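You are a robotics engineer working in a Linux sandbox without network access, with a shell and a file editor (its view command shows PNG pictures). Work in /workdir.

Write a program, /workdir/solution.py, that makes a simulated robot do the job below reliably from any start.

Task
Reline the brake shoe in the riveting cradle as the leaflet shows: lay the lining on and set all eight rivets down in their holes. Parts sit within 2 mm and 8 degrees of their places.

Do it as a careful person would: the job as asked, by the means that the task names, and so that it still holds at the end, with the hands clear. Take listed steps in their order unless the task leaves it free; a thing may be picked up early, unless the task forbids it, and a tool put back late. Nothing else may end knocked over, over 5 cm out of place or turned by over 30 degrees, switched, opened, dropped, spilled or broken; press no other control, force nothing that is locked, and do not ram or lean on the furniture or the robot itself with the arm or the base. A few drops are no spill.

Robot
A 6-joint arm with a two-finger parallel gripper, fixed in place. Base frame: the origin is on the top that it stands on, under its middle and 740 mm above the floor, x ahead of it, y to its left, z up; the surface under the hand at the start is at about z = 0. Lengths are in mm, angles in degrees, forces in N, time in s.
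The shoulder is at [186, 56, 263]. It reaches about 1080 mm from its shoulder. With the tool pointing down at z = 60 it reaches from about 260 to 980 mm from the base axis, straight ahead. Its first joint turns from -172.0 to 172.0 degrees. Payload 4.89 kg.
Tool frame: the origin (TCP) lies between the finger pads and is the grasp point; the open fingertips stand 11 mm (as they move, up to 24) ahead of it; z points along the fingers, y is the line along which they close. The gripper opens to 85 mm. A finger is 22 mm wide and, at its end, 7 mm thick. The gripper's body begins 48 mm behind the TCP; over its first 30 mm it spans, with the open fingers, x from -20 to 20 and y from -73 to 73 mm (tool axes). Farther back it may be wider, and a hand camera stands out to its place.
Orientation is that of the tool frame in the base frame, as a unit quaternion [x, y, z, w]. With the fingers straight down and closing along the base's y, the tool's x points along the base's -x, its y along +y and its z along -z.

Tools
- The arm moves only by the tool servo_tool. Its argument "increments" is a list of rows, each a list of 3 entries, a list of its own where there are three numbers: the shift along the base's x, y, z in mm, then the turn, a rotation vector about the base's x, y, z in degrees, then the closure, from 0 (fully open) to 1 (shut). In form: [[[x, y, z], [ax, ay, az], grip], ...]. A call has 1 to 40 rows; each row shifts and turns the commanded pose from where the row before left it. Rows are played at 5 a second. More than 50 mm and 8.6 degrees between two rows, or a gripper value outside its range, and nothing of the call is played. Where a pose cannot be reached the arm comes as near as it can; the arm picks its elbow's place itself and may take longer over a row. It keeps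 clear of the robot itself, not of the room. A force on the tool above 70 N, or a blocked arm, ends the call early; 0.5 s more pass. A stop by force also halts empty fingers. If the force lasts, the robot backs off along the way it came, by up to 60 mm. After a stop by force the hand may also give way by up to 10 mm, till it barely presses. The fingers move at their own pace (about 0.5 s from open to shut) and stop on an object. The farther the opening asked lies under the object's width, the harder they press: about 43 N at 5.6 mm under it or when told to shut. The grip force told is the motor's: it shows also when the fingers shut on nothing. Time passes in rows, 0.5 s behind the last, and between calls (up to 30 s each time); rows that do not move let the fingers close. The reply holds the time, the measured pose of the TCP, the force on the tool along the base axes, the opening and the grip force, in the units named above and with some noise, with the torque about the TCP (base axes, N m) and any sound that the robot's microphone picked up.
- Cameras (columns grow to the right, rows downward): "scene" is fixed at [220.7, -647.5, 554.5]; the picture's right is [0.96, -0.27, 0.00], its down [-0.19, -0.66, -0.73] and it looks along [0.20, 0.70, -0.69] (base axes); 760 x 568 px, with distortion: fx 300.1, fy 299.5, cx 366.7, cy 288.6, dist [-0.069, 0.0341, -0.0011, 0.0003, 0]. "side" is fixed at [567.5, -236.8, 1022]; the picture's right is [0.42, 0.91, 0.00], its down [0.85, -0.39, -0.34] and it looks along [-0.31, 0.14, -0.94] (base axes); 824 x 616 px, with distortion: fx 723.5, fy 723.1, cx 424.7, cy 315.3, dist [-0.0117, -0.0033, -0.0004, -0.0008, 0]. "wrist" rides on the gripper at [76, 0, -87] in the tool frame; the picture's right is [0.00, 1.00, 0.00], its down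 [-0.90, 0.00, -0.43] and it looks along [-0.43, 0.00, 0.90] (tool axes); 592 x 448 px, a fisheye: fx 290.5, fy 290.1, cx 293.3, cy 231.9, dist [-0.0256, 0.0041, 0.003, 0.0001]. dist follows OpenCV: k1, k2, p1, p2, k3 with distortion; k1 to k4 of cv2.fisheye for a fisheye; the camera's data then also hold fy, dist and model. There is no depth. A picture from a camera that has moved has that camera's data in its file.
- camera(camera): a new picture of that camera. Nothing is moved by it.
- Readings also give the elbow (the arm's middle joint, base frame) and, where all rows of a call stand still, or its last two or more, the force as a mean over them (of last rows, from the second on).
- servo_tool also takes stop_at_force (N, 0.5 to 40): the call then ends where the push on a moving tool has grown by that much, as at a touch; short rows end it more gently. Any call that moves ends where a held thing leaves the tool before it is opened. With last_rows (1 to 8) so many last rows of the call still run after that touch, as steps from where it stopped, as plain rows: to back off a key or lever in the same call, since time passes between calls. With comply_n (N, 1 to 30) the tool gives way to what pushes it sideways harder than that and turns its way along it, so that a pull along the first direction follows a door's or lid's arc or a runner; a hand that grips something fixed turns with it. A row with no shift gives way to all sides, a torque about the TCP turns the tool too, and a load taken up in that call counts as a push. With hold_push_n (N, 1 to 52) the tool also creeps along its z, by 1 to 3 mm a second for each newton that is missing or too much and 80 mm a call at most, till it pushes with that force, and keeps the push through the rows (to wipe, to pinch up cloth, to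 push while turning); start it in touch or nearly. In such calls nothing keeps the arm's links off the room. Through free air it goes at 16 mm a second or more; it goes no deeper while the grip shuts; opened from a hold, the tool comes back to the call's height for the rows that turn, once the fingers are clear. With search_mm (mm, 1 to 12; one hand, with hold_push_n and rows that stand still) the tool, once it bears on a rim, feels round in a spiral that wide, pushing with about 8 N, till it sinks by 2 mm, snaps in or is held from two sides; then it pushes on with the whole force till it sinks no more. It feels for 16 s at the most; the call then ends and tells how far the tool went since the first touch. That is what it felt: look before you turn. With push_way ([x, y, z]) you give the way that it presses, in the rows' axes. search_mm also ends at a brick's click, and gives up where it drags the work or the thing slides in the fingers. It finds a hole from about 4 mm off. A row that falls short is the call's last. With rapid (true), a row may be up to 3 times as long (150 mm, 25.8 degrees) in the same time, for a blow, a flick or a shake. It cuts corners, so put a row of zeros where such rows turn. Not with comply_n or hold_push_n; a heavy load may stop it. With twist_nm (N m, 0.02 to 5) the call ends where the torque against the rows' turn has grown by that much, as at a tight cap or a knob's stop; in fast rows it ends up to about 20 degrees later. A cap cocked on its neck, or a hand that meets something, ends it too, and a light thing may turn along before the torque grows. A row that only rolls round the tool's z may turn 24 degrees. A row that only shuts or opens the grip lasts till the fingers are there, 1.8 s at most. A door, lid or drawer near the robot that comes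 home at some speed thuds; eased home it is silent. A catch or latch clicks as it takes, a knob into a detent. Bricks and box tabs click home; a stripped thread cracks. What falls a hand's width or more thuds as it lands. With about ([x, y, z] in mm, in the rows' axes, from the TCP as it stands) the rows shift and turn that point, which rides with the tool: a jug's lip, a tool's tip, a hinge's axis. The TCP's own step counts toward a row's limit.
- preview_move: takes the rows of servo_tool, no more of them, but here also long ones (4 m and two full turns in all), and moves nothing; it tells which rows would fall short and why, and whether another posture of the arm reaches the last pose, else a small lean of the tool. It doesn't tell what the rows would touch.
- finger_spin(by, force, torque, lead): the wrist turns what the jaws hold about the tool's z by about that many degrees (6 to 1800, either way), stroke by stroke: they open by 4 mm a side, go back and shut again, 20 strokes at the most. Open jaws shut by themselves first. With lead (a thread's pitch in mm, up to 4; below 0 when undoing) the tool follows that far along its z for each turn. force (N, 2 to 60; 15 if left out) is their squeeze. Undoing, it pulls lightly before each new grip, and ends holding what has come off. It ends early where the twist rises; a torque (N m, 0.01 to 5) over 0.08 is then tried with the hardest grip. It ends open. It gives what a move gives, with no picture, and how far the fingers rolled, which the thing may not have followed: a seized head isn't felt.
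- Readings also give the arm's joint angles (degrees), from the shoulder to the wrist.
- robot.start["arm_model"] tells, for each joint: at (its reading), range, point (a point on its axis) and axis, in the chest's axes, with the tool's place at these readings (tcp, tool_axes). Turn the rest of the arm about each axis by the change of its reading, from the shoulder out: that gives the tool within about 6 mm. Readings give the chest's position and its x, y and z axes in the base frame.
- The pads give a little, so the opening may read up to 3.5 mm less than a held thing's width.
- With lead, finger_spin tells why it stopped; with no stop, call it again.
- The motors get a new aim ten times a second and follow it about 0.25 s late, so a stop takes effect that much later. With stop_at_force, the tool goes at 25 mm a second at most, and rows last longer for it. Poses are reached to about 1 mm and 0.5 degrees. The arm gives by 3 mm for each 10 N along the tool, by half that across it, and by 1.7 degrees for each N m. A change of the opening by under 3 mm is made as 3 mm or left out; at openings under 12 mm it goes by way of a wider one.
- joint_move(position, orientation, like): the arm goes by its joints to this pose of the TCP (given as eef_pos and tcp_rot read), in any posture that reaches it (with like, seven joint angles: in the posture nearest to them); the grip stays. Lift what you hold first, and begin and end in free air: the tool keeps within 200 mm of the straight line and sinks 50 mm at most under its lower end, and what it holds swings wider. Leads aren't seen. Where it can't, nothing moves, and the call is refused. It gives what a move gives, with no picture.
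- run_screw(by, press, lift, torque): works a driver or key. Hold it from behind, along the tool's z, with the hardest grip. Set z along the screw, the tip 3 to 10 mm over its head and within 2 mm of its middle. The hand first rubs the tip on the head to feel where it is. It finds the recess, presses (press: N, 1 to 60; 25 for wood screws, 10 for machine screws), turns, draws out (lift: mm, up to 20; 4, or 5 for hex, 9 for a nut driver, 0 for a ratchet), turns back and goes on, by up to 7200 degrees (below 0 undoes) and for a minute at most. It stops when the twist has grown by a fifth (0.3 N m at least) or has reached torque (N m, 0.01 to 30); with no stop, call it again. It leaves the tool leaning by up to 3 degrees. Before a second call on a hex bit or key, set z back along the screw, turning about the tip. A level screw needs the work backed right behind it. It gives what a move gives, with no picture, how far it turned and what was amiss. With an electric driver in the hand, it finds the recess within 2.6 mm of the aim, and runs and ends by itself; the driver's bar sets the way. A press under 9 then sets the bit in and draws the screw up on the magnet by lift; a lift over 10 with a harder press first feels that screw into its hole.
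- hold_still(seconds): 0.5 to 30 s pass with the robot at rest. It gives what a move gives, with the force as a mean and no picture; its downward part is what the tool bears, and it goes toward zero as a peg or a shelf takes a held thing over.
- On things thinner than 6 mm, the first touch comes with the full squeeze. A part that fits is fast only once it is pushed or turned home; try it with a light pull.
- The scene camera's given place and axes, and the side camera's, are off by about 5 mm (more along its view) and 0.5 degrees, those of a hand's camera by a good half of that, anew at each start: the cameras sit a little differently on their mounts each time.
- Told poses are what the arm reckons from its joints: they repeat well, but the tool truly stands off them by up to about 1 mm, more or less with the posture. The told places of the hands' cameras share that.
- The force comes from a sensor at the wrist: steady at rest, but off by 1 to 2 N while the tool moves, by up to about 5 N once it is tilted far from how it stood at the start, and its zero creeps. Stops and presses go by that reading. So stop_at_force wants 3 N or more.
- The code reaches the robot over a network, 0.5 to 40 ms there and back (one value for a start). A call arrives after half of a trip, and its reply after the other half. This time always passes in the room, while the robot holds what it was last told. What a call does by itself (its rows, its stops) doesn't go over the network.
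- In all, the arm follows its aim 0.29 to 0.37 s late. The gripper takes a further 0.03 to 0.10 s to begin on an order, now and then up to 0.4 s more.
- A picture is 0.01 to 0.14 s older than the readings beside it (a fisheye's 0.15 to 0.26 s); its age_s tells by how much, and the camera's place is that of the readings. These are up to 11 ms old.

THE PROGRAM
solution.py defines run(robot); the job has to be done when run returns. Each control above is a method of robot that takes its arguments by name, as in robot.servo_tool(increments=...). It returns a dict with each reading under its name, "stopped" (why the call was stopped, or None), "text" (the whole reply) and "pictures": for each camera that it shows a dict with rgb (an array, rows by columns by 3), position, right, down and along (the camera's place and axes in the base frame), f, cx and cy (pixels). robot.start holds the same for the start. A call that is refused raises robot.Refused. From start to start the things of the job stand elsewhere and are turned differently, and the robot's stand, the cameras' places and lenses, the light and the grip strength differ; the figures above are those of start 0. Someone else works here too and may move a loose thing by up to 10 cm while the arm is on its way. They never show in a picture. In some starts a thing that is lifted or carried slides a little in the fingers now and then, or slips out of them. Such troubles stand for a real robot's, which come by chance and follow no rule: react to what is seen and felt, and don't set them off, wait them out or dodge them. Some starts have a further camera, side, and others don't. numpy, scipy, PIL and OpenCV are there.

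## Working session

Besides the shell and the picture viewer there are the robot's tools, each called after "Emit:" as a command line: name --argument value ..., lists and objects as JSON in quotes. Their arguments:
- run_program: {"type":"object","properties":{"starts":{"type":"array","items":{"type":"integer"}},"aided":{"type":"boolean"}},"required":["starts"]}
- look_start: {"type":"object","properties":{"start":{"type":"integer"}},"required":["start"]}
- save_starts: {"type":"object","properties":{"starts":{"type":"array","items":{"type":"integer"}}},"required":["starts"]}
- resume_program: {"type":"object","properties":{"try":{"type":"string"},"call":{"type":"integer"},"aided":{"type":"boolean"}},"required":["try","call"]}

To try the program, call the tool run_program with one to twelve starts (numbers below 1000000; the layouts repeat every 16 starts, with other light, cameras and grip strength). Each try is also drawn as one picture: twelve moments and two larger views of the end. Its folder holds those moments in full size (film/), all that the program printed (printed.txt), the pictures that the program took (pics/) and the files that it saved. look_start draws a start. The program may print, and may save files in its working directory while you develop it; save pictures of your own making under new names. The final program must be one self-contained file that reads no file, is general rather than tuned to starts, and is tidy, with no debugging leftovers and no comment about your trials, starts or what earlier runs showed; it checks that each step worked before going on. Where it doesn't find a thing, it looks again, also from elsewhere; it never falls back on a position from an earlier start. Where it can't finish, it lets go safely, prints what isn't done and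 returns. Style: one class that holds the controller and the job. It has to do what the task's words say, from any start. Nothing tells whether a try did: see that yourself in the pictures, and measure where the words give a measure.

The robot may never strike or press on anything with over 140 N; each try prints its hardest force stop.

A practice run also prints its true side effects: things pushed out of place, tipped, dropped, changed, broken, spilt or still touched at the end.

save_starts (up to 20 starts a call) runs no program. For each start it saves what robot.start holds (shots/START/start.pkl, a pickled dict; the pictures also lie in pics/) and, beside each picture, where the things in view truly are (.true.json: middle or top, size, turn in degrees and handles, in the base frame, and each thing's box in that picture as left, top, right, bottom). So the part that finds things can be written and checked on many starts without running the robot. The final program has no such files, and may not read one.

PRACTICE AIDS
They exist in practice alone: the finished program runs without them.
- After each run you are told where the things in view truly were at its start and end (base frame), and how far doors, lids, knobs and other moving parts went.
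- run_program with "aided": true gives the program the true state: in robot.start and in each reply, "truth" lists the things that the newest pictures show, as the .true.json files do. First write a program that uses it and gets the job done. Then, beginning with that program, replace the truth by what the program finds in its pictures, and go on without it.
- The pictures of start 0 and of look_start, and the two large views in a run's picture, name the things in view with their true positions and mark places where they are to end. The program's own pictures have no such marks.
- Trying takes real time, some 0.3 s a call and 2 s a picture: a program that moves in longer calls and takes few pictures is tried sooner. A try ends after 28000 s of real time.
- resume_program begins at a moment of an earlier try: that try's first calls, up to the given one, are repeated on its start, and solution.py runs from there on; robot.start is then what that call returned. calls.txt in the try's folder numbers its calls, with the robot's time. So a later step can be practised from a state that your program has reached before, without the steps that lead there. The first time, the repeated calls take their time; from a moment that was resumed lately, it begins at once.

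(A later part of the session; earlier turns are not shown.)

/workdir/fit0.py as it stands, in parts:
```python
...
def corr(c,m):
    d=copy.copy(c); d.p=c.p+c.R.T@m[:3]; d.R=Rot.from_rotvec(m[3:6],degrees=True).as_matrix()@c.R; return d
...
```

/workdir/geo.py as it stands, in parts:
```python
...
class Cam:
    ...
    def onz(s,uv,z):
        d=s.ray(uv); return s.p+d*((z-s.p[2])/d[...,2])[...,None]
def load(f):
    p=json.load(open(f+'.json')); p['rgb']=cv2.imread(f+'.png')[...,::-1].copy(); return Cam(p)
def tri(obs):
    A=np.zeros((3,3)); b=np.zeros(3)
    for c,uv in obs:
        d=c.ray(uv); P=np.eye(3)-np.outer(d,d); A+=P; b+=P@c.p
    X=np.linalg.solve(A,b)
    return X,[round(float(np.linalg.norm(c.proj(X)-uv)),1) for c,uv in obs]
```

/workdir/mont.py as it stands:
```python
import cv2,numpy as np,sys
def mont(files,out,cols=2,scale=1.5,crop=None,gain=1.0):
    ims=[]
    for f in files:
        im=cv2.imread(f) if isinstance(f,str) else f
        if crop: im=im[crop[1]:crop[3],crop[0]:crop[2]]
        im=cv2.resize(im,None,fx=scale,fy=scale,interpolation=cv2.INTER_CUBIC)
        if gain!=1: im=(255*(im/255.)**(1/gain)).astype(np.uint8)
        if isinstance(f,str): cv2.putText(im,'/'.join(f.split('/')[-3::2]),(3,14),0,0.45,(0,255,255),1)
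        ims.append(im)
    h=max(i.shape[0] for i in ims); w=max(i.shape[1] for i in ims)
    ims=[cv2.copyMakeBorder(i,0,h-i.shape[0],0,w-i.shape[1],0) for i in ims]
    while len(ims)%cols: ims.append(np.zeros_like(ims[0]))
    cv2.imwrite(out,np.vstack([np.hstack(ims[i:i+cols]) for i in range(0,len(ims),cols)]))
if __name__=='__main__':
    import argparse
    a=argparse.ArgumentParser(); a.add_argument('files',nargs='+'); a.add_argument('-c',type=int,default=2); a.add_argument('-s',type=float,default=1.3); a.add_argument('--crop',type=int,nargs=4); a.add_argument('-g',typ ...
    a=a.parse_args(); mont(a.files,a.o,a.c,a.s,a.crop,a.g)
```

```bash
cd /workdir; cat > /tmp/a.py <<'E'
import pickle,numpy as np
log=pickle.load(open('runs/004_start0/log.pkl','rb'))
c=np.array([340,-75,160.]); last=None
for t,p,r in log:
    j=r['joint angles']; q=np.array(r['eef_pos'])-c
    if t!=last: print('\n',t,end=': '); lj=None
    last=t
    if j!=lj or t in 'sh': print('\n   ',(p-c).round(2),q.round(1),j,r['tcp_rot'][::2] if t=='a' else '',end='')
    else: print('.',end='')
    lj=j
E
python3 /tmp/a.py
```

```text
 m: 
    [10.  0. 90.] [ 9.8 -0.6 90.5] [-41.1, -27.4, 0.0, 139.6, 112.3, 90.0, -41.2] 
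 y: 
    [0. 0. 0.] [-0.5 -0.5  0.4] [-42.7, -18.2, 0.0, 150.6, 132.4, 90.0, -42.7] 
    [0.   0.15 0.  ] [ 0.2 -0.8  0.1] [-42.6, -18.0, 0.0, 150.5, 132.5, 90.0, -42.6] 
    [0.  0.3 0. ] [ 0.3 -0.9  0.5] [-42.6, -18.1, 0.0, 150.5, 132.4, 90.0, -42.6] 
    [0.   0.45 0.  ] [-0.1  0.7  0.3] [-42.5, -18.2, 0.0, 150.6, 132.4, 90.0, -42.5] .
    [0.   0.75 0.  ] [ 0.   0.5 -0.1] [-42.5, -18.1, 0.0, 150.6, 132.6, 90.0, -42.5] 
    [0.  0.9 0. ] [0.2 0.5 0.5] [-42.5, -18.2, 0.0, 150.6, 132.4, 90.0, -42.5] 
    [0.   1.05 0.  ] [0.4 0.5 0.5] [-42.4, -18.1, 0.0, 150.5, 132.4, 90.0, -42.5] 
    [0.  1.2 0. ] [-0.4  0.8  0.5] [-42.5, -18.3, 0.0, 150.6, 132.3, 90.0, -42.6] 
    [0.   1.35 0.  ] [0.2 0.7 0.4] [-42.4, -18.2, 0.0, 150.6, 132.4, 90.0, -42.5] 
    [0.  1.5 0. ] [0.4 0.7 0.5] [-42.4, -18.1, 0.0, 150.6, 132.4, 90.0, -42.4] 
    [0.   1.65 0.  ] [-0.4  0.9  0.4] [-42.5, -18.3, 0.0, 150.7, 132.4, 90.0, -42.5] 
    [0.  1.8 0. ] [-0.1  1.1  0.3] [-42.4, -18.2, 0.0, 150.6, 132.4, 90.0, -42.5] 
    [0.   1.95 0.  ] [0.3 1.8 0.4] [-42.2, -18.2, 0.0, 150.6, 132.5, 90.0, -42.2] 
    [0.  2.1 0. ] [0.2 1.9 0.5] [-42.2, -18.2, 0.0, 150.6, 132.4, 90.0, -42.2] 
    [0.   2.25 0.  ] [-0.1  1.8  0. ] [-42.3, -18.2, 0.0, 150.7, 132.5, 90.0, -42.3] 
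    [0.  2.4 0. ] [0.1 2.  0.9] [-42.2, -18.3, 0.0, 150.6, 132.3, 90.0, -42.3] 
    [0.   2.55 0.  ] [0.3 2.1 0.4] [-42.2, -18.2, 0.0, 150.6, 132.5, 90.0, -42.2] 
    [0.  2.7 0. ] [0.1 2.2 0.4] [-42.2, -18.2, 0.0, 150.7, 132.4, 90.0, -42.2] 
    [0.   2.85 0.  ] [0.4 2.3 0.7] [-42.1, -18.2, 0.0, 150.6, 132.4, 90.0, -42.1] 
    [0. 3. 0.] [-0.1  2.5 -0.1] [-42.2, -18.3, 0.0, 150.7, 132.4, 90.0, -42.2] 
    [0.   3.15 0.  ] [-0.1  2.7  0.4] [-42.2, -18.4, 0.0, 150.7, 132.3, 90.0, -42.2] 
    [0.  3.3 0. ] [-0.3  2.8  0.8] [-42.1, -18.4, 0.0, 150.7, 132.3, 90.0, -42.2] 
    [0.   3.45 0.  ] [-0.2  3.1  0.3] [-42.1, -18.4, 0.0, 150.7, 132.4, 90.0, -42.1] 
    [0.  3.6 0. ] [-0.2  2.7  0.3] [-42.1, -18.3, 0.0, 150.7, 132.4, 90.0, -42.1] 
 x: 
    [0. 0. 0.] [ 0.  -0.8  0.3] [-42.7, -18.1, 0.0, 150.6, 132.5, 90.0, -42.7] 
    [0.15 0.   0.  ] [ 0.  -0.9  0.4] [-42.6, -18.1, 0.0, 150.6, 132.5, 90.0, -42.7] 
    [0.3 0.  0. ] [ 0.2 -1.   0.3] [-42.6, -18.0, 0.0, 150.5, 132.5, 90.0, -42.7] 
    [0.45 0.   0.  ] [ 0.3 -1.   0.2] [-42.6, -18.0, 0.0, 150.5, 132.6, 90.0, -42.7] .
    [0.75 0.   0.  ] [ 0.9 -0.1  0.4] [-42.4, -18.0, 0.0, 150.5, 132.5, 90.0, -42.5] 
    [0.9 0.  0. ] [ 1.1 -0.2  0.1] [-42.4, -17.9, 0.0, 150.5, 132.6, 90.0, -42.5] 
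    [1.05 0.   0.  ] [ 1.2 -0.6  0.8] [-42.4, -17.8, 0.0, 150.4, 132.5, 90.0, -42.4] 
    [1.2 0.  0. ] [ 0.6 -0.2  0.3] [-42.5, -17.9, 0.0, 150.5, 132.5, 90.0, -42.5] 
    [1.35 0.   0.  ] [ 0.8 -0.4  0.3] [-42.5, -17.9, 0.0, 150.5, 132.6, 90.0, -42.5] 
    [1.5 0.  0. ] [ 1.3 -0.9  0.3] [-42.4, -17.7, 0.0, 150.4, 132.7, 90.0, -42.5] 
    [1.65 0.   0.  ] [ 1.4 -0.8  0.6] [-42.4, -17.8, 0.0, 150.4, 132.6, 90.0, -42.5] 
    [1.8 0.  0. ] [ 1.7 -1.   0.3] [-42.4, -17.7, 0.0, 150.3, 132.7, 90.0, -42.5] 
    [1.95 0.   0.  ] [ 1.8 -1.   0.7] [-42.4, -17.7, 0.0, 150.3, 132.6, 90.0, -42.4] ..
    [2.4 0.  0. ] [ 2.2 -0.8  0.3] [-42.4, -17.6, 0.0, 150.3, 132.7, 90.0, -42.4] 
    [2.55 0.   0.  ] [ 2.9 -0.3  0.6] [-42.1, -17.5, 0.0, 150.2, 132.7, 90.0, -42.2] 
    [2.7 0.  0. ] [ 2.9 -0.5  0.5] [-42.1, -17.5, 0.0, 150.2, 132.8, 90.0, -42.2] 
    [2.85 0.   0.  ] [ 3.2 -0.6  0.4] [-42.1, -17.4, 0.0, 150.2, 132.8, 90.0, -42.2] 
    [3. 0. 0.] [ 2.9 -0.8  0.4] [-42.2, -17.4, 0.0, 150.2, 132.8, 90.0, -42.2] 
    [3.15 0.   0.  ] [ 3.3 -0.6  0.2] [-42.1, -17.3, 0.0, 150.2, 132.9, 90.0, -42.1] 
    [3.3 0.  0. ] [ 3.  -0.8  0.5] [-42.2, -17.4, 0.0, 150.2, 132.8, 90.0, -42.2] 
    [3.45 0.   0.  ] [ 3.4 -0.5  0.3] [-42.1, -17.3, 0.0, 150.2, 132.9, 90.0, -42.1] 
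    [3.6 0.  0. ] [ 3.2 -0.7  0.3] [-42.1, -17.4, 0.0, 150.2, 132.8, 90.0, -42.2] 
 z: 
    [0. 0. 0.] [ 0.  -0.5  0. ] [-42.6, -18.0, 0.0, 150.6, 132.6, 90.0, -42.7] 
    [0.   0.   0.15] [-0.1 -0.3  0.2] [-42.6, -18.1, 0.0, 150.6, 132.5, 90.0, -42.6] 
    [0.  0.  0.3] [ 0.  -0.4  0.6] [-42.6, -18.2, 0.0, 150.5, 132.4, 90.0, -42.6] 
    [0.   0.   0.45] [-0.2 -0.2  0.9] [-42.6, -18.3, 0.0, 150.5, 132.3, 90.0, -42.6] 
    [0.  0.  0.6] [ 0.  -0.3  0.7] [-42.6, -18.2, 0.0, 150.5, 132.3, 90.0, -42.6] 
    [0.   0.   0.75] [ 0.  -0.3  0.5] [-42.6, -18.2, 0.0, 150.5, 132.4, 90.0, -42.6] 
    [0.  0.  0.9] [-0.1 -0.2  0.8] [-42.6, -18.3, 0.0, 150.5, 132.3, 90.0, -42.6] 
    [0.   0.   1.05] [ 0.  -0.1  1.7] [-42.6, -18.4, 0.0, 150.5, 132.1, 90.0, -42.6] 
    [0.  0.  1.2] [ 0.1 -0.2  1.9] [-42.6, -18.4, 0.0, 150.4, 132.1, 90.0, -42.6] 
    [0.   0.   1.35] [ 0.3 -0.4  1.9] [-42.6, -18.3, 0.0, 150.4, 132.1, 90.0, -42.6] .
    [0.   0.   1.65] [-0.3 -0.4  2. ] [-42.7, -18.5, 0.0, 150.5, 132.0, 90.0, -42.7] ..
    [0.  0.  2.1] [ 0.4 -0.8  2.3] [-42.6, -18.4, 0.0, 150.3, 131.9, 90.0, -42.6] 
    [0.   0.   2.25] [ 0.3 -0.7  2.6] [-42.6, -18.5, 0.0, 150.3, 131.9, 90.0, -42.6] 
    [0.  0.  2.4] [ 0.2 -0.6  2.8] [-42.6, -18.6, 0.0, 150.3, 131.8, 90.0, -42.6] 
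    [0.   0.   2.55] [ 0.1 -0.4  3. ] [-42.6, -18.6, 0.0, 150.3, 131.7, 90.0, -42.6] .
    [0.   0.   2.85] [ 0.2 -0.6  3.4] [-42.6, -18.6, 0.0, 150.2, 131.6, 90.0, -42.6] 
    [0. 0. 3.] [-0.5 -0.6  3.3] [-42.7, -18.7, 0.0, 150.3, 131.6, 90.0, -42.7] 
    [0.   0.   3.15] [-0.4 -0.6  3.6] [-42.7, -18.8, 0.0, 150.3, 131.6, 90.0, -42.7] 
    [0.  0.  3.3] [-0.2 -0.8  3.7] [-42.7, -18.7, 0.0, 150.2, 131.6, 90.0, -42.7] 
    [0.   0.   3.45] [ 0.  -0.9  3.8] [-42.7, -18.7, 0.0, 150.2, 131.5, 90.0, -42.7] .
 s: 
    [0. 0. 0.] [ 0.  -0.7  0.6] [-42.6, -18.2, 0.0, 150.5, 132.4, 90.0, -42.7] 
    [0. 0. 0.] [ 0.2 -0.8  0.4] [-42.6, -18.1, 0.0, 150.6, 132.5, 90.0, -42.7] 
    [0. 0. 0.] [ 0.3 -0.9  0.2] [-42.6, -18.0, 0.0, 150.6, 132.5, 90.0, -42.7] 
    [0. 0. 0.] [ 0.3 -0.9  0.4] [-42.6, -18.1, 0.0, 150.5, 132.5, 90.0, -42.7] 
    [0. 0. 0.] [ 0.3 -0.9  0.4] [-42.6, -18.1, 0.0, 150.5, 132.5, 90.0, -42.7] 
    [0. 0. 0.] [ 0.3 -0.9  0.4] [-42.6, -18.1, 0.0, 150.5, 132.5, 90.0, -42.7] 
 h: 
    [0. 0. 0.] [ 0.3 -0.9  0.4] [-42.6, -18.1, 0.0, 150.5, 132.5, 90.0, -42.7] 
    [0. 0. 0.] [ 0.3 -0.9  0.4] [-42.6, -18.1, 0.0, 150.5, 132.5, 90.0, -42.7] 
    [0. 0. 0.] [ 0.3 -0.9  0.4] [-42.6, -18.1, 0.0, 150.5, 132.5, 90.0, -42.7] 
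 w: 
    [0.   0.15 0.  ] [ 0.3 -0.9  0.4] [-42.6, -18.1, 0.0, 150.5, 132.5, 90.0, -42.7] ..
    [0.  0.6 0. ] [0.6 0.2 0.2] [-42.4, -18.1, 0.0, 150.5, 132.5, 90.0, -42.5] .....
    [0.  1.5 0. ] [-0.1  1.5  0.4] [-42.3, -18.3, 0.0, 150.7, 132.4, 90.0, -42.4] ......
    [0.   2.55 0.  ] [0.2 2.4 0.3] [-42.1, -18.3, 0.0, 150.7, 132.4, 90.0, -42.2] .....
    [0.   3.45 0.  ] [0.4 3.4 0.4] [-41.9, -18.2, 0.0, 150.7, 132.4, 90.0, -42.0] 
    [0.  3.6 0. ] [0.4 3.4 0.4] [-41.9, -18.3, 0.0, 150.7, 132.4, 90.0, -42.0] .....
    [0.  4.5 0. ] [0.6 4.4 0.1] [-41.7, -18.2, 0.0, 150.7, 132.5, 90.0, -41.8] 
 r: 
    [0. 0. 0.] [ 0.2 -0.1  0.3] [-42.5, -18.1, 0.0, 150.5, 132.5, 90.0, -42.5] 
    [0. 0. 0.] [0.  0.1 0.4] [-42.5, -18.1, 0.0, 150.6, 132.5, 90.0, -42.5] 
    [0. 0. 0.] [-0.2 -0.3  0.3] [-42.6, -18.2, 0.0, 150.6, 132.5, 90.0, -42.7] 
    [0. 0. 0.] [-0.3 -0.6  0.4] [-42.6, -18.2, 0.0, 150.6, 132.4, 90.0, -42.7] 
    [0. 0. 0.] [ 0.1 -0.2  0.6] [-42.5, -18.1, 0.0, 150.5, 132.4, 90.0, -42.6] .
    [0. 0. 0.] [ 0.1 -0.2  0.5] [-42.5, -18.2, 0.0, 150.6, 132.4, 90.0, -42.6] 
    [0. 0. 0.] [ 0.2 -0.5 -0.1] [-42.6, -18.0, 0.0, 150.6, 132.7, 90.0, -42.6] .
    [0. 0. 0.] [ 0.2 -0.4  0. ] [-42.5, -18.0, 0.0, 150.6, 132.6, 90.0, -42.6] 
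    [0. 0. 0.] [-0.2 -0.2  0.3] [-42.6, -18.1, 0.0, 150.6, 132.5, 90.0, -42.6] ..
    [0. 0. 0.] [-0.3 -0.3  0.4] [-42.6, -18.2, 0.0, 150.6, 132.5, 90.0, -42.7] 
    [0. 0. 0.] [ 0.  -0.4  0.4] [-42.6, -18.1, 0.0, 150.6, 132.5, 90.0, -42.6] 
 a: 
    [0. 0. 0.] [-0.1 -0.3  0.3] [-42.6, -18.1, 0.0, 150.6, 132.5, 90.0, -42.6] [0.0, 0.0].
    [0. 0. 0.] [-0.2 -0.1  0.2] [-42.6, -18.2, 0.0, 150.6, 132.5, 90.0, -42.6] [0.0, 0.0]
    [0. 0. 0.] [-0.3 -0.1  0.7] [-42.6, -18.3, 0.0, 150.6, 132.3, 90.0, -42.6] [0.0, 0.0]
    [0. 0. 0.] [ 0.1 -0.3  0.3] [-42.5, -18.1, 0.0, 150.6, 132.5, 90.0, -43.1] [-0.004, 0.0]
    [0. 0. 0.] [ 0.3 -0.4  0.2] [-42.5, -18.0, 0.0, 150.5, 132.5, 90.0, -43.1] [-0.004, 0.0]
    [0. 0. 0.] [ 0.2 -0.3  0.2] [-42.5, -18.1, 0.0, 150.5, 132.5, 90.0, -43.1] [-0.004, 0.0]
    [0. 0. 0.] [ 0.3 -0.3  0.6] [-42.5, -18.1, 0.0, 150.5, 132.4, 90.0, -43.1] [-0.004, 0.0]
    [0. 0. 0.] [ 0.2 -0.2 -0.2] [-42.5, -18.0, 0.0, 150.6, 132.6, 90.0, -43.1] [-0.004, 0.0]
    [0. 0. 0.] [ 0.1 -0.1  0.3] [-42.5, -18.1, 0.0, 150.6, 132.4, 90.0, -43.6] [-0.01, 0.0]
    [0. 0. 0.] [ 0.1 -0.1  0.5] [-42.5, -18.2, 0.0, 150.5, 132.4, 90.0, -43.6] [-0.01, 0.0].
    [0. 0. 0.] [ 0.3 -0.2  0.1] [-42.5, -18.0, 0.0, 150.5, 132.5, 90.0, -43.6] [-0.01, 0.0].
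    [0. 0. 0.] [-0.2 -0.1  0.2] [-42.6, -18.2, 0.0, 150.6, 132.4, 90.0, -44.2] [-0.013, 0.0]
    [0. 0. 0.] [ 0.2 -0.3  0.1] [-42.6, -18.1, 0.0, 150.6, 132.5, 90.0, -44.1] [-0.014, 0.0]
    [0. 0. 0.] [ 0.3 -0.5  0.2] [-42.6, -18.0, 0.0, 150.5, 132.5, 90.0, -44.1] [-0.014, 0.0]
    [0. 0. 0.] [ 0.2 -0.4  0.2] [-42.6, -18.1, 0.0, 150.6, 132.5, 90.0, -44.1] [-0.014, 0.0]
    [0. 0. 0.] [ 0.1 -0.2  0.6] [-42.6, -18.2, 0.0, 150.5, 132.4, 90.0, -44.1] [-0.014, 0.0]
    [0. 0. 0.] [ 0.2 -0.3  0.3] [-42.6, -18.1, 0.0, 150.6, 132.5, 90.0, -44.6] [-0.018, 0.0]
 f: 
    [0. 0. 0.] [ 0.2 -0.2  0.3] [-42.6, -18.1, 0.0, 150.6, 132.5, 90.0, -42.6] 
    [0.  0.2 0. ] [ 0.1 -0.1  0.3] [-42.5, -18.2, 0.0, 150.6, 132.5, 90.0, -42.6] .
    [0.  0.6 0. ] [ 0.2 -0.2  0.3] [-42.5, -18.1, 0.0, 150.6, 132.5, 90.0, -42.6] 
    [0.  0.8 0. ] [0.5 0.7 0.7] [-42.3, -18.2, 0.0, 150.5, 132.4, 90.0, -42.4] 
    [0. 1. 0.] [0.3 1.  0.6] [-42.3, -18.2, 0.0, 150.6, 132.5, 90.0, -42.4] 
    [0.  1.2 0. ] [0.3 0.7 0.4] [-42.4, -18.2, 0.0, 150.6, 132.5, 90.0, -42.4] .
    [0.  1.6 0. ] [0.2 1.  0.5] [-42.3, -18.2, 0.0, 150.6, 132.5, 90.0, -42.4] 
    [0.  1.8 0. ] [0.3 1.4 0.5] [-42.3, -18.3, 0.0, 150.6, 132.4, 90.0, -42.3] 
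```

```bash
cd /workdir; cat > zoom.py <<'E'
import cv2,numpy as np
def zoom(im,box,s,gain=1.4,step=10):
    if isinstance(im,str): im=cv2.imread(im)
    x0,y0,x1,y1=box
    z=cv2.resize(im[y0:y1,x0:x1],None,fx=s,fy=s,interpolation=cv2.INTER_CUBIC)
    z=(255*(z/255.)**(1/gain)).astype(np.uint8)
    for x in range(-(-x0//step)*step,x1,step):
        X=int((x-x0+.5)*s); cv2.line(z,(X,0),(X,6),(0,255,255)); 
        if x%(2*step)==0: cv2.putText(z,str(x),(X-10,17),0,.35,(0,255,255))
    for y in range(-(-y0//step)*step,y1,step):
        Y=int((y-y0+.5)*s); cv2.line(z,(0,Y),(6,Y),(0,255,255))
        if y%(2*step)==0: cv2.putText(z,str(y),(8,Y+4),0,.35,(0,255,255))
    return z
E
cat > /tmp/a.py <<'E'
import sys; sys.path.insert(0,'/workdir')
from zoom import *; from mont import mont
P='runs/003_start0/pics/'
mont([zoom(P+'043_wrist.png',(120,65,300,265),4),zoom(P+'056_wrist.png',(210,70,400,200),4),zoom(P+'052_wrist.png',(195,185,395,355),4),zoom(P+'047_wrist.png',(340,60,500,270),4)],'v/a.png',2,1)
E
python3 /tmp/a.py
```

```text
(no output)
```

View /workdir/v/a.png

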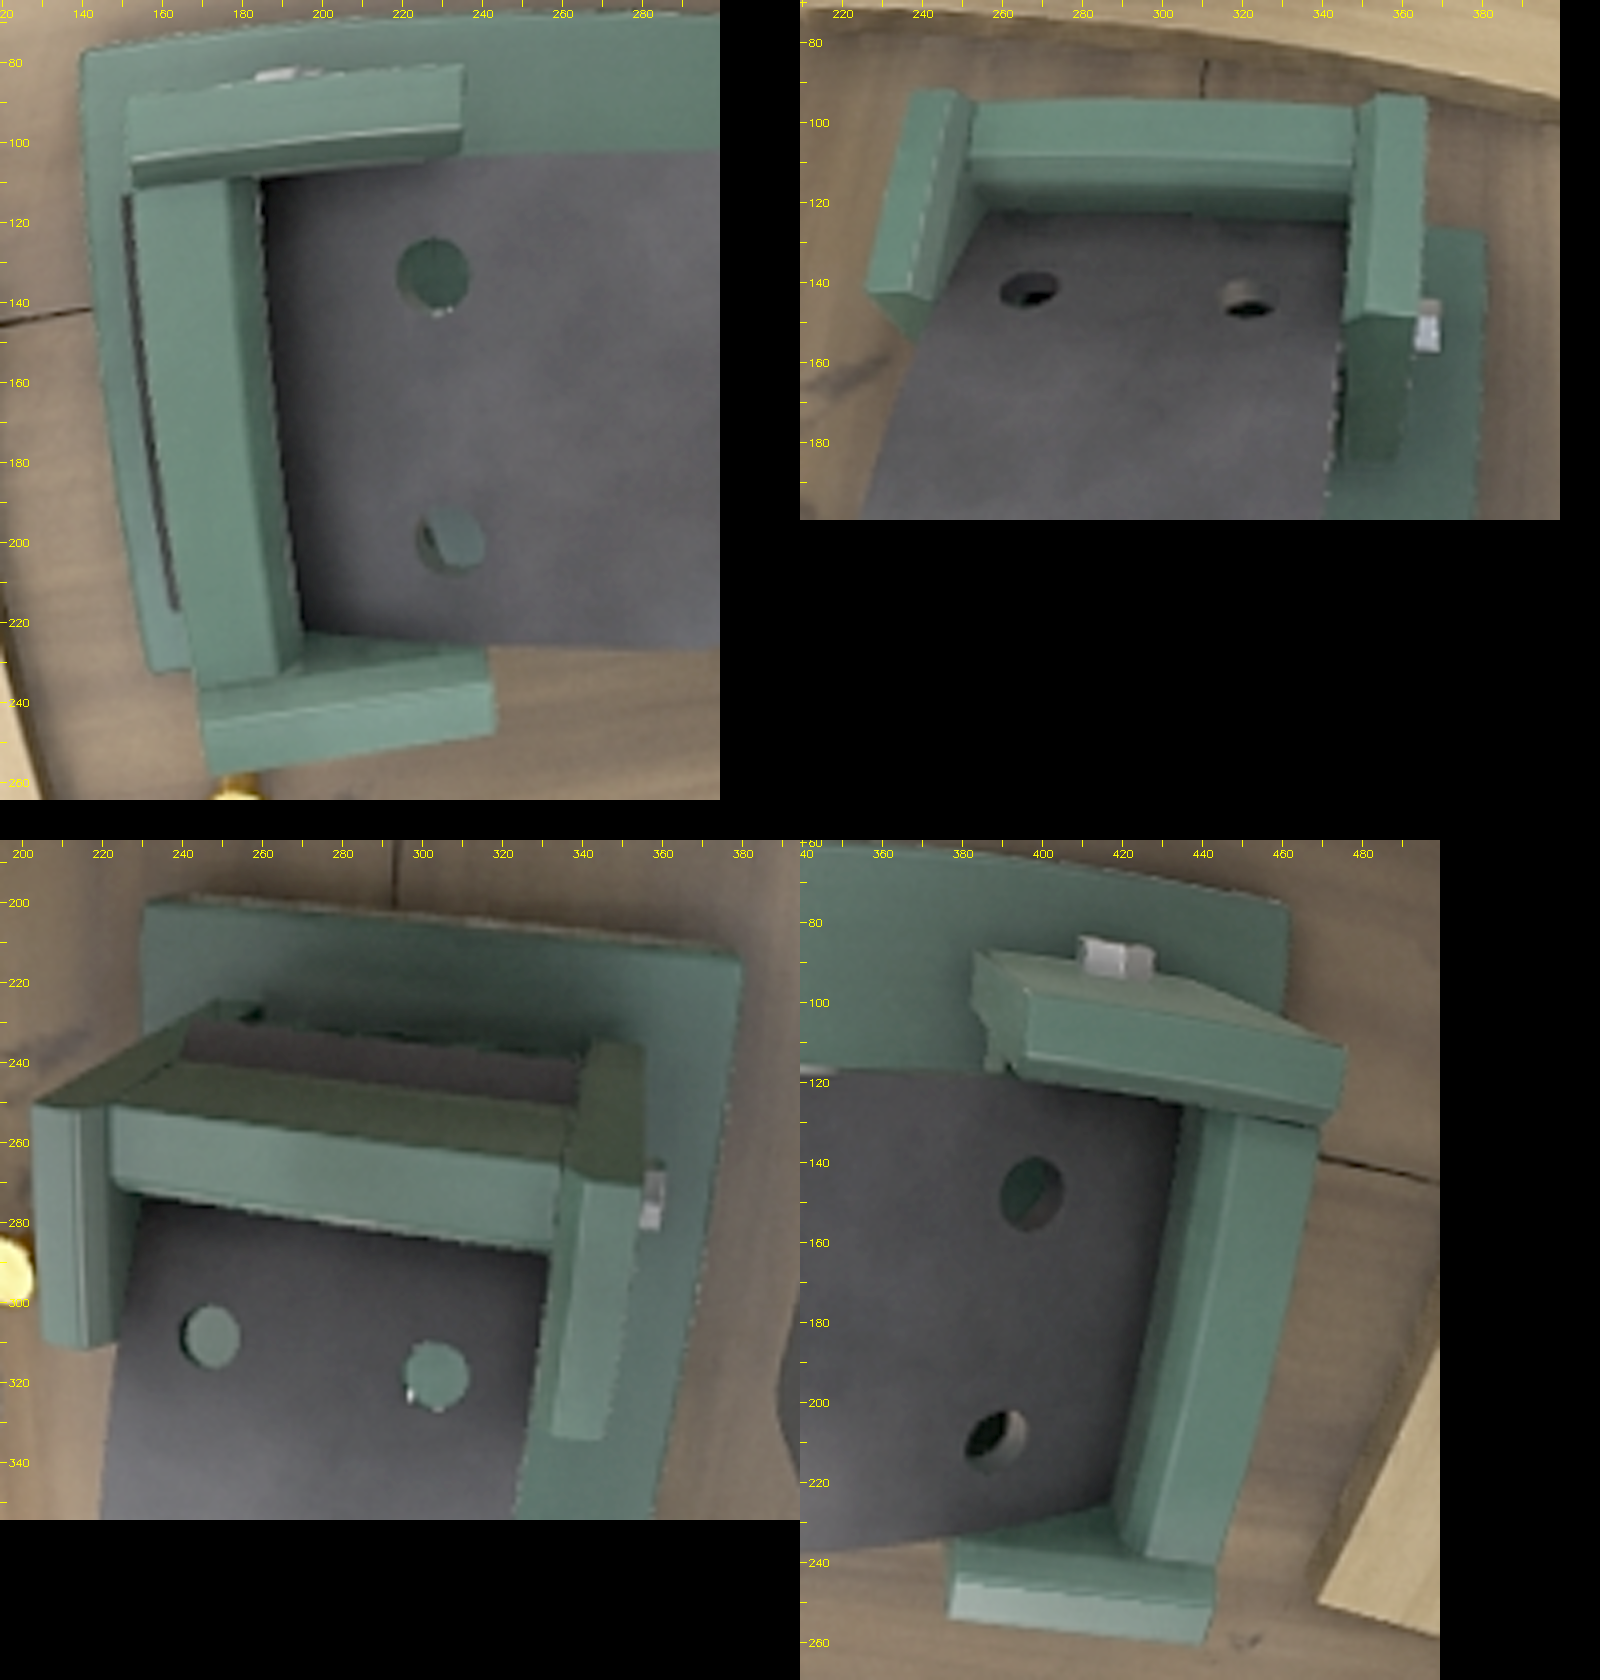

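```bash
cd /workdir; cat > /tmp/a.py <<'E'
import sys; sys.path.insert(0,'/workdir')
from fit0 import *
x=np.load('x0.npy'); m=x[18:]
P='runs/003_start0/pics/'
C={i:corr(load(P+f'{i:03d}_wrist'),m) for i in (43,47,52,56,50,54)}
o=np.array([309.9,-75.5,0])
def T(n,**k):
    X,e=tri([(C[int(a[1:])],np.array(v,float)) for a,v in k.items()]); print(n,X-o,e)
T('near outer',c56=(226,142),c52=(205,311),c47=(397,97))
T('far outer',c56=(237,92),c52=(203,251),c47=(475,111))
T('near topin',c56=(238,143),c52=(215,312),c47=(396,111))
T('far topin',c56=(248,91),c52=(214,251),c47=(474,127))
T('near outer',c56=(363,147),c52=(345,334),c47=(376,254))
T('far outer',c56=(366,94),c52=(354,270),c47=(440,260))
T('near topin',c56=(351,148),c52=(333,333),c47=(377,243))
T('far topin',c56=(354,93),c52=(340,270),c47=(443,250))
T('stop far',c56=(253,95),c52=(222,251),c47=(469,131))
T('stop topin',c56=(251,110),c52=(223,269),c47=(449,128))
T('stop far',c56=(348,96),c52=(335,265),c47=(443,240))
T('stop topin',c56=(347,110),c52=(333,286),c47=(426,238))
T('shoe corner',c56=(256,123),c47=(436,126))
T('base corner',c56=(380,127),c52=(379,214))
T('plate corner',c56=((948-770)/1.3,(516-494)/1.3),c52=(72/1.3,(617-494)/1.3))
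T('plate corner low',c56=((970-770)/1.3,(541-494)/1.3),c52=(116/1.3,(623-494)/1.3))
# stand from start pictures
for s,pts in ((0,[(265,172),(316,277),(318,288)]),):
    c=load(f'shots/{s}/pics/000_side'); print([c.onz(np.array(p,float),z) for p in pts for z in (80,100)])
c=load(f'shots/0/pics/000_scene'); print([c.onz(np.array(p,float),z) for p in [(131,347),(277,315),(271,236),(170,240)] for z in (100,)])
print(tri([(c,np.array([277,315.])),(load('shots/0/pics/000_side'),np.array([316,277.]))]))
print(tri([(c,np.array([156,330.])),(load('shots/0/pics/000_side'),np.array([280,131.]))]))
c=load(f'shots/11/pics/000_side'); print([c.onz(np.array(p,float),100) for p in [(237,787-616),(490,850-616),(320,640-616)]])
E
python3 /tmp/a.py; cat > /tmp/a.py <<'E'
import sys; sys.path.insert(0,'/workdir')
from mont import mont
mont([f'shots/{s}/pics/000_scene.png' for s in (1,2,5,6,8,9,11,13,15)],'v/a.png',3,.75)
E
python3 /tmp/a.py
```

```text
near outer [-39.11  72.13  87.46] [0.8, 0.8, 1.4]
far outer [-39.29 107.57  86.62] [0.5, 0.9, 0.6]
near topin [-32.79  72.3   85.95] [1.9, 1.3, 1.7]
far topin [-32.35 108.35  86.37] [0.1, 0.1, 0.1]
near outer [38.74 72.85 87.4 ] [0.8, 0.7, 0.6]
far outer [ 38.71 108.23  86.53] [0.4, 0.6, 0.4]
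near topin [32.46 72.14 86.58] [0.8, 0.7, 0.2]
far topin [ 31.92 107.74  87.1 ] [0.2, 0.1, 0.3]
stop far [-29.66 107.6   82.78] [0.6, 0.5, 0.3]
stop topin [-29.27  97.32  82.14] [1.1, 0.1, 1.6]
stop far [ 28.8  108.12  82.47] [0.8, 0.8, 0.2]
stop topin [28.75 97.71 83.19] [0.8, 1.6, 0.8]
shoe corner [-27.77  93.21  73.09] [1.8, 2.5]
base corner [ 53.55 124.49  15.87] [0.0, 0.0]
plate corner [-160.98  205.04  101.03] [0.5, 0.6]
plate corner low [-159.93  204.47   68.77] [0.2, 0.2]
[array([ -46.99, -216.64,   80.  ]), array([ -33.94, -217.07,  100.  ]), array([ 142.68, -210.49,   80.  ]), array([ 151.7 , -211.05,  100.  ]), array([ 159.41, -214.15,   80.  ]), array([ 168.08, -214.63,  100.  ])]
[array([-118.5 , -219.46,  100.  ]), array([ 154.51, -210.83,  100.  ]), array([155.69,  87.84, 100.  ]), array([-116.06,  147.84,  100.  ])]
(array([ 153.62, -211.44,  101.47]), [0.6, 0.9])
(array([ -94.73, -171.69,   87.07]), [2.4, 2.8])
[array([ 152.02, -218.2 ,  100.  ]), array([154.89, 123.61, 100.  ]), array([ -79.25, -169.57,  100.  ])]
```

View /workdir/v/a.png

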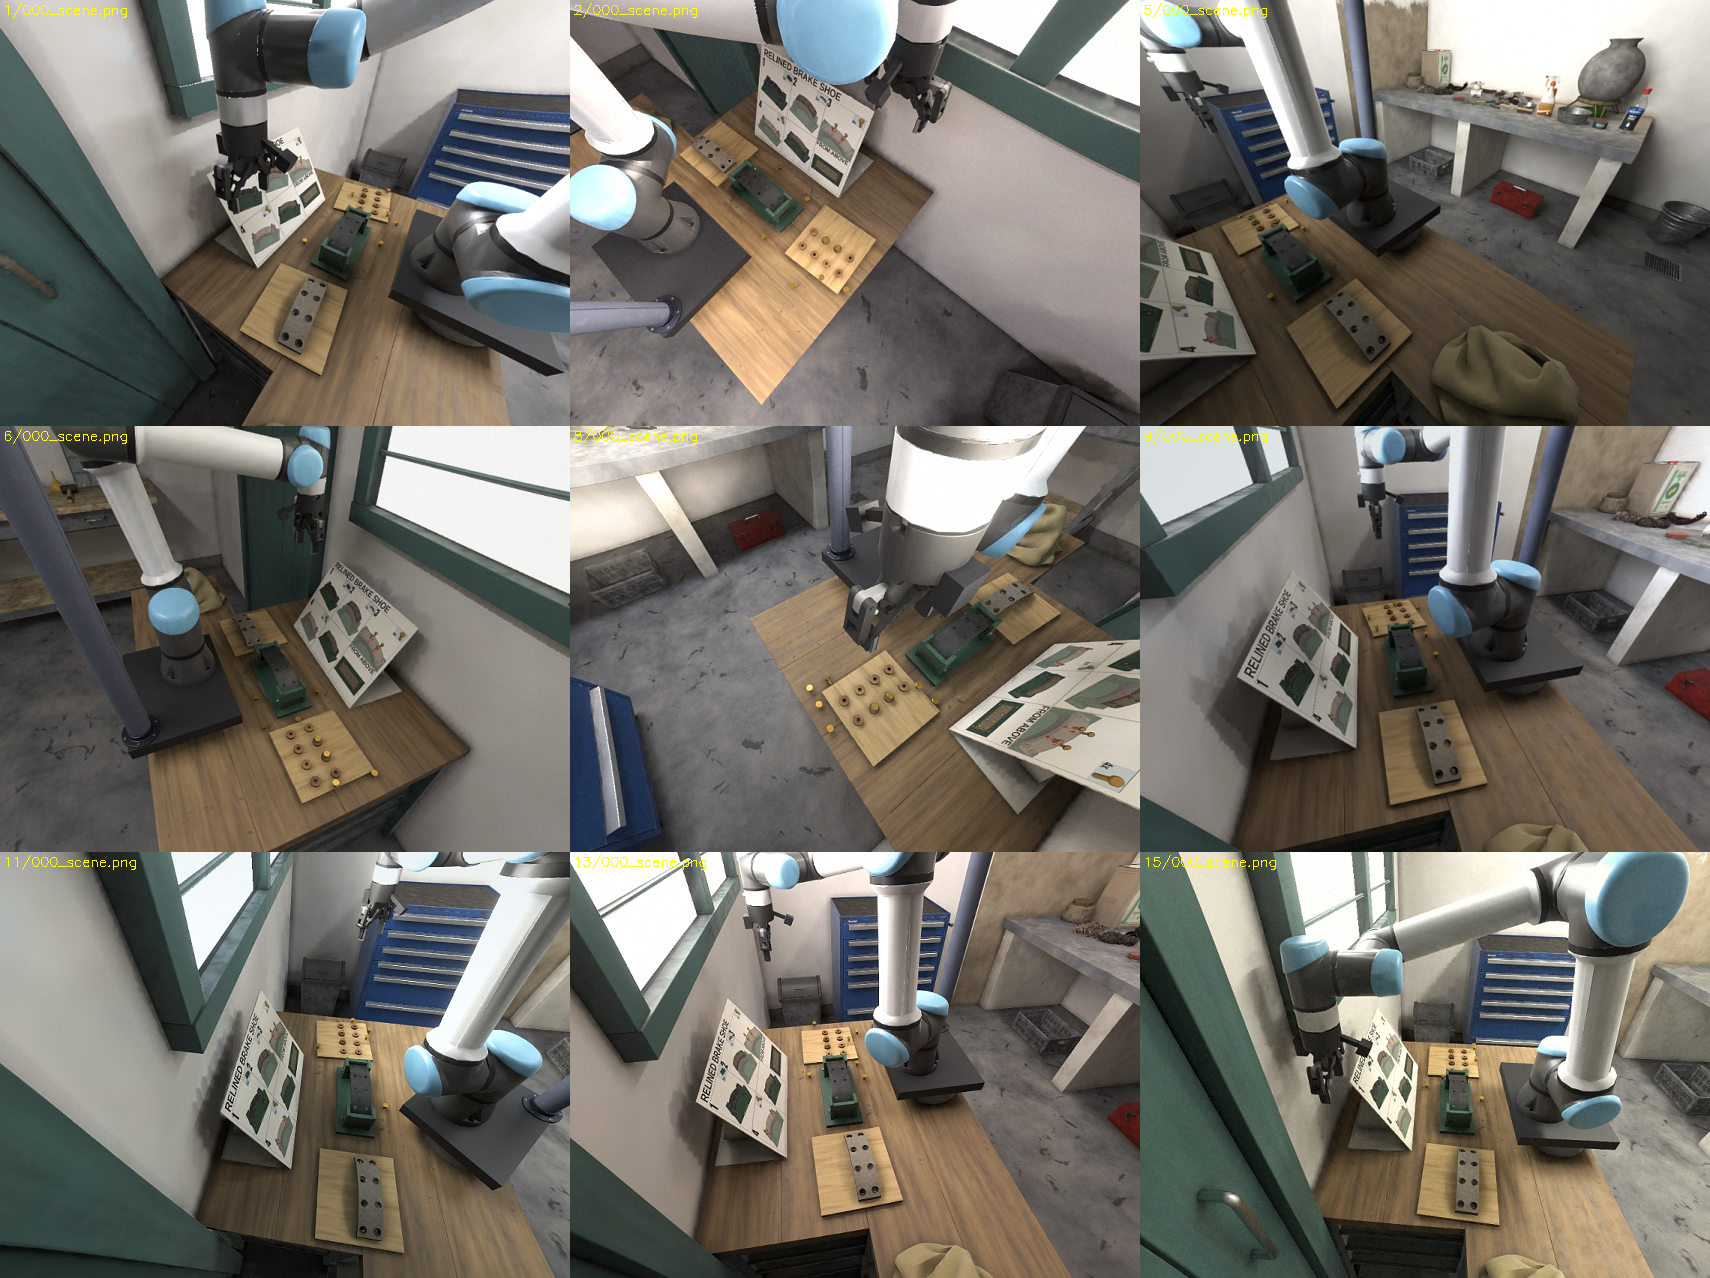

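```bash
cd /workdir; cat > solution.py <<'E'
import numpy as np, pickle, time, os
from scipy.spatial.transform import Rotation as Rot

def pose(r): return np.array(r['eef_pos'],float), Rot.from_quat(r['tcp_rot'])
def down(yaw,tilt=0,roll=0): return Rot.from_euler('z',yaw,degrees=True)*Rot.from_euler('x',roll,degrees=True)*Rot.from_euler('y',tilt,degrees=True)*Rot.from_quat([0,1,0,0])
def rows(p0,R0,p1,R1,g,step=40,ang=8):
    d=np.array(p1)-p0; w=(R1*R0.inv()).as_rotvec(degrees=True)
    n=int(max(1,np.ceil(np.linalg.norm(d)/step),np.ceil(np.linalg.norm(w)/ang)))
    return [[(d/n).tolist(),(w/n).tolist(),g]]*n
def run(robot):
    log=[]
    p0,R0=pose(robot.start)
    p1=np.array([480,0,330.]); R1=down(-45)
    r=robot.servo_tool(increments=rows(p0,R0,p1,R1,.7)+[[[0,0,0],[0,0,0],.7]])
    rng=np.random.default_rng(1); t0=time.time()
    for i in range(700):
        az=rng.uniform(-70,70); yaw=az+rng.uniform(-185,140)
        z=rng.choice([rng.uniform(20,60),rng.uniform(100,150),rng.uniform(20,260)])
        ta=rng.uniform(0,360); tm=rng.uniform(0,35)*(rng.random()<.8)
        T=Rot.from_rotvec(tm*np.array([np.cos(np.radians(ta)),np.sin(np.radians(ta)),0]),degrees=True)
        u=np.array([np.cos(np.radians(az)),np.sin(np.radians(az)),0]); b=np.array([60,0,0])
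        R=T*down(yaw); wz=-R.apply([0,0,242.]); r0=330-wz@u*.8
        pa=b+u*(r0+60)+[0,0,max(z,200)]; pb=b+u*r0+[0,0,z]
        way=[((p1+pa)/2,down((yaw-45)/2)),(pa,down(yaw)),(pb,R)]+[(pb-u*6*(k+1),R) for k in range(37)]
        rr=[]; p,Q=p1,R1
        for q,S in way:
            rr+=rows(p,Q,q,S,.7,1e4,1e4); p,Q=q,S
        try: txt=robot.preview_move(increments=rr)['text']
        except robot.Refused as e: txt='REF '+str(e)
        log.append(([(q,S.as_quat()) for q,S in way],txt))
        if time.time()-t0>900: break
    print(i,time.time()-t0)
    pickle.dump(log,open('log.pkl','wb'))
E
```

```text
(no output)
```

Emit:
run_program --starts '[0]'

```text
start 0: the program ran to its end; ended at 15 s after 701 calls; force stops 0; side effects: none; picture: runs/005_start0/film.png
truly, at the start (base frame, mm): new brake lining middle [286.0, 213.0, 32.0], turned -98.0 degrees; brass rivet middle [225.0, -30.0, 10.0], turned -107.0 degrees; brass rivet middle [396.0, -188.0, 10.0], turned 53.0 degrees; brass rivet middle [281.0, -229.0, 22.0], turned -98.0 degrees; brass rivet middle [348.0, -305.0, 22.0], turned -90.0 degrees; brass rivet middle [167.0, -301.0, 10.0], turned -59.0 degrees; brass rivet middle [348.0, -351.0, 22.0], turned -90.0 degrees; brass rivet middle [252.0, -377.0, 22.0], turned -80.0 degrees; brass rivet middle [427.0, -420.0, 22.0], turned 135.0 degrees; rivet board middle [343.0, -328.0, 10.0], turned -90.0 degrees
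truly, at the end (base frame, mm): new brake lining middle [286.0, 213.0, 32.0], turned -98.0 degrees; brass rivet middle [225.0, -30.0, 10.0], turned -107.0 degrees; brass rivet middle [396.0, -188.0, 10.0], turned 53.0 degrees; brass rivet middle [281.0, -229.0, 22.0], turned -98.0 degrees; brass rivet middle [348.0, -305.0, 22.0], turned -90.0 degrees; brass rivet middle [167.0, -301.0, 10.0], turned -59.0 degrees; brass rivet middle [348.0, -351.0, 22.0], turned -90.0 degrees; brass rivet middle [252.0, -377.0, 22.0], turned -80.0 degrees; brass rivet middle [427.0, -420.0, 22.0], turned 135.0 degrees; relining leaflet middle [571.0, -56.0, 133.0], turned -92.0 degrees; riveting cradle middle [310.0, -75.0, 49.0], turned -90.0 degrees; lining board middle [306.0, 210.0, 6.0], turned -98.0 degrees
699 453.4511351585388
```

```bash
cd /workdir; cat > kin.py <<'E'
import numpy as np
from scipy.spatial.transform import Rotation as Rot
B=np.array([60.,0,263.])
def ik(p,R):
    """p (n,3), R (n,3,3) -> joints (n,6), points dict"""
    z=R[...,2]; w=p-242*z-B
    rho=np.hypot(w[...,0],w[...,1]); j1=np.arctan2(w[...,1],w[...,0])-np.arcsin(np.clip(134/rho,-1,1))
    r=np.stack([np.cos(j1),np.sin(j1),0*j1],-1); a=np.stack([-np.sin(j1),np.cos(j1),0*j1],-1)
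    n=np.cross(z,a); n/=np.linalg.norm(n,axis=-1,keepdims=True)   # wrist1->wrist2 direction
    w2=w-100*n
    h=(w2*r).sum(-1); v=w2[...,2]; d=np.hypot(h,v)
    el=np.arccos(np.clip((d*d-425**2-392**2)/(2*425*392),-1,1))
    j2=np.arctan2(h,v)-np.arctan2(392*np.sin(el),425+392*np.cos(el))
    pitch=np.arctan2(n[...,2],(n*r).sum(-1))
    j4=j2+el+pitch
    j5=np.arccos((z*a).sum(-1))
    j6=np.arctan2((R[...,1]*n).sum(-1),-(R[...,0]*n).sum(-1))*-1
    E=B+425*(np.sin(j2)[...,None]*r+np.cos(j2)[...,None]*np.array([0,0,1.]))
    return np.degrees(np.stack([j1,j2,el,j4,j5,j6],-1)),dict(a=a,r=r,n=n,E=E,w3=w+B,w2=w2+B,rho=rho)
E
cat > /tmp/a.py <<'E'
import sys; sys.path.insert(0,'/workdir')
import pickle,re,collections
from kin import *
np.set_printoptions(precision=1,suppress=True,linewidth=150)
log=pickle.load(open('runs/003_start0/log.pkl','rb'))
for n,r,p in log[2:20:4]:
    print(ik(np.array(r['eef_pos']),Rot.from_quat(r['tcp_rot']).as_matrix())[0],r['joint angles'])
log=pickle.load(open('runs/005_start0/log.pkl','rb'))
C=collections.Counter(); D=[]
for way,t in log:
    m=re.search(r'\(row (\d+): (.*?); short by ([\d.]+) mm and ([\d.]+)',t)
    if not m: C[t[:50]]+=1; D.append((way,41,'ok',0)); continue
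    C[m[2],int(m[1])>3]+=1; D.append((way,int(m[1]),m[2],float(m[3])))
for k,v in C.items(): print(k,v)
print(np.percentile([d[3] for d in D if 3<d[1]<41],[5,25,50,75,95]))
pickle.dump(D,open('prev.pkl','wb'))
E
python3 /tmp/a.py
```

```text
[-57.5  -0.6 139.5 122.   79.5  59.2] [-57.5, -0.6, 0.0, 139.6, 122.0, 79.6, -59.2]
[-29.8  -7.1 147.9 124.2  86.2 -57.2] [-29.9, -7.1, 0.0, 147.9, 124.2, 86.2, 57.2]
[ -42.8  -11.6  147.1  120.3   85.2 -132.4] [-42.9, -11.7, 0.0, 147.2, 120.3, 85.2, 132.4]
[ 25.3  14.6 128.8 126.7  97.4 -20.1] [25.3, 14.6, 0.0, 128.9, 126.8, 97.4, 20.1]
[ 35.   17.1 145.2 164.8 108.7 -31.2] [35.0, 17.1, 0.0, 145.2, 164.8, 108.6, 31.2]
("the arm would meet the robot's body", True) 688
('joint 6 at its end (1 is at the shoulder)', True) 5
('joint 6 at its end (1 is at the shoulder)', False) 3
("the arm would meet the robot's body", False) 4
[3. 4. 6. 8. 8.]
```

```bash
cd /workdir; sed -i 's/-(R\[...,0\]\*n).sum(-1))\*-1/-(R[...,0]*n).sum(-1))/' kin.py; cat > /tmp/a.py <<'E'
import sys; sys.path.insert(0,'/workdir')
import pickle,re,collections
from kin import *
from scipy.optimize import least_squares
np.set_printoptions(precision=1,suppress=True,linewidth=170)
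D=pickle.load(open('prev.pkl','rb'))
P=[];Q=[];U=[]
for way,k,why,sh in D:
    if k>3 and 'body' in why:
        p=way[k-1][0]; u=way[k-2][0]-p; u/=np.linalg.norm(u); P.append(p+u*sh); Q.append(way[k-1][1]); U.append(u)
P=np.array(P); R=Rot.from_quat(Q).as_matrix(); U=np.array(U)
J,K=ik(P,R)
def segd(X,a,b):
    d=(b-a)[:,None]; t=np.clip(((X-a[:,None])*d).sum(-1)/(d*d).sum(-1),0,1); return np.linalg.norm(X-a[:,None]-t[...,None]*d,axis=-1).min(1)
def T(l): return P[:,None]+np.einsum('nij,kj->nki',R,np.array(l,float))
lin=lambda a,b,n=8: np.linspace(a,b,n)
names=['fing','body','cam','w3','w2','w1']; bn=['col','sh','up','plate']
def dist(x):
    a,n=K['a'],K['n']
    H=[T(lin([0,0,20],[0,0,-40])),T(lin([0,0,-70],[0,0,-140])),T(lin([x[10],0,x[11]],[x[12],0,x[13]],3)),T(lin([0,0,-140],[0,0,x[14]])),
       np.linspace(K['w3'],K['w2']-n*x[15],6).swapaxes(0,1),np.linspace(K['w2'],K['w2']-a*x[16],6).swapaxes(0,1)]
    Bn=np.tile(B,(len(P),1)); out=[]
    for X in H:
        lo=np.array([-130,-210,70]); hi=np.array([150,130,100])
        out.append([segd(X,Bn-[0,0,160],Bn+[0,0,x[17]]),segd(X,Bn,Bn+a*x[18]),segd(X,Bn+a*138,K['E']+a*138),np.linalg.norm(X-np.clip(X,lo,hi),axis=-1).min(1)])
    return np.array(out)-x[:6,None,None]-x[6:10][None,:,None]
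x0=np.array([20,45,25,45,45,45, 75,70,50,10, 76,-87,90,-110,-260,20,130,10,150.])
def res(x): return np.concatenate([dist(x).reshape(24,-1).min(0),(x-x0)*.05])
r=least_squares(res,x0,loss='soft_l1',f_scale=3); x=r.x; print(x)
d=dist(x).reshape(24,-1); k=d.argmin(0); e=d.min(0)
print(np.percentile(e,[1,5,25,50,75,95,99]))
for i in np.unique(k): print(names[i//4],bn[i%4],(k==i).sum(),np.percentile(e[k==i],[0,10,50,90,100]))
o=np.argsort(-abs(e))[:15]
for i in o: print(e[i].round(),names[k[i]//4],bn[k[i]%4],P[i],J[i])
print(np.percentile(J[:,2],[50,75,90,99,100]))
E
python3 /tmp/a.py
```

```text
[  17.    53.3    7.    45.    70.8   45.9   76.1   90.1   50.2    2.3   83.4  -94.8   89.1 -107.9 -260.   -11.3  130.    10.6  149.3]
[-13.6  -4.3  -1.6   0.    1.3   8.1  62.7]
fing sh 2 [-17.8 -15.7  -7.    1.7   3.9]
fing plate 19 [-8.1 -5.7 -0.   3.5  6.8]
body sh 67 [-20.9  -9.3  -0.6  10.   14.4]
body plate 22 [-21.9 -13.8  -0.   11.6  16.3]
cam sh 19 [-10.6  -4.   -0.3   3.   79.7]
cam plate 1 [4.3 4.3 4.3 4.3 4.3]
w2 sh 558 [ -5.7  -2.5   0.1   2.3 100.4]
100.0 w2 sh [180.9 253.3 192.8] [ 50.  -17.  144.2 123.2 105.3 124.2]
85.0 w2 sh [194.2 266.6 192.2] [ 35.2 -21.8 146.4 124.3  88.4 106.7]
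84.0 w2 sh [225.2 358.2 244.5] [  41.8  -18.7  147.   152.8   84.6 -159.8]
80.0 cam sh [174.5 238.6 178.8] [ 43.5 -18.3 145.8 120.4  99.5  -9.4]
79.0 w2 sh [250.1 350.1 256.4] [  38.1  -20.   147.7  155.6   84.3 -100.6]
77.0 w2 sh [275.8 182.6 227.9] [ 40.5 -19.1 147.8 133.4 124.1  67. ]
73.0 w2 sh [169.1 225.9 167. ] [ 40.7 -19.2 148.  120.6  98.   54.4]
61.0 w2 sh [168.6 257.4 167.3] [ 36.4 -21.2 149.9 125.9  87.9  90.1]
37.0 w2 sh [209.  105.1 186. ] [  31.7  -26.9  153.2  115.4  120.5 -121.8]
34.0 w2 sh [179.7 224.8 149.5] [ 37.7 -20.4 154.  132.7  97.  -20.5]
30.0 w2 sh [154.4 252.9 144.1] [ 39.8 -19.6 154.6 135.   90.  -61.6]
28.0 w2 sh [173.5 242.5 149.3] [ 36.8 -21.2 154.9 135.3  91.8  83.7]
27.0 w2 sh [453.6 122.1  21.5] [-13.4  50.  154.8 232.   71.7  -3.2]
22.0 w2 sh [427.  -27.4  21.7] [ -18.2   48.9  155.5  232.1  100.9 -111.6]
-22.0 body plate [ 164.5 -117.6   59.4] [-87.    1.9 158.7 133.2  98.5  92.9]
[159.  159.4 159.6 159.8 159.9]
```

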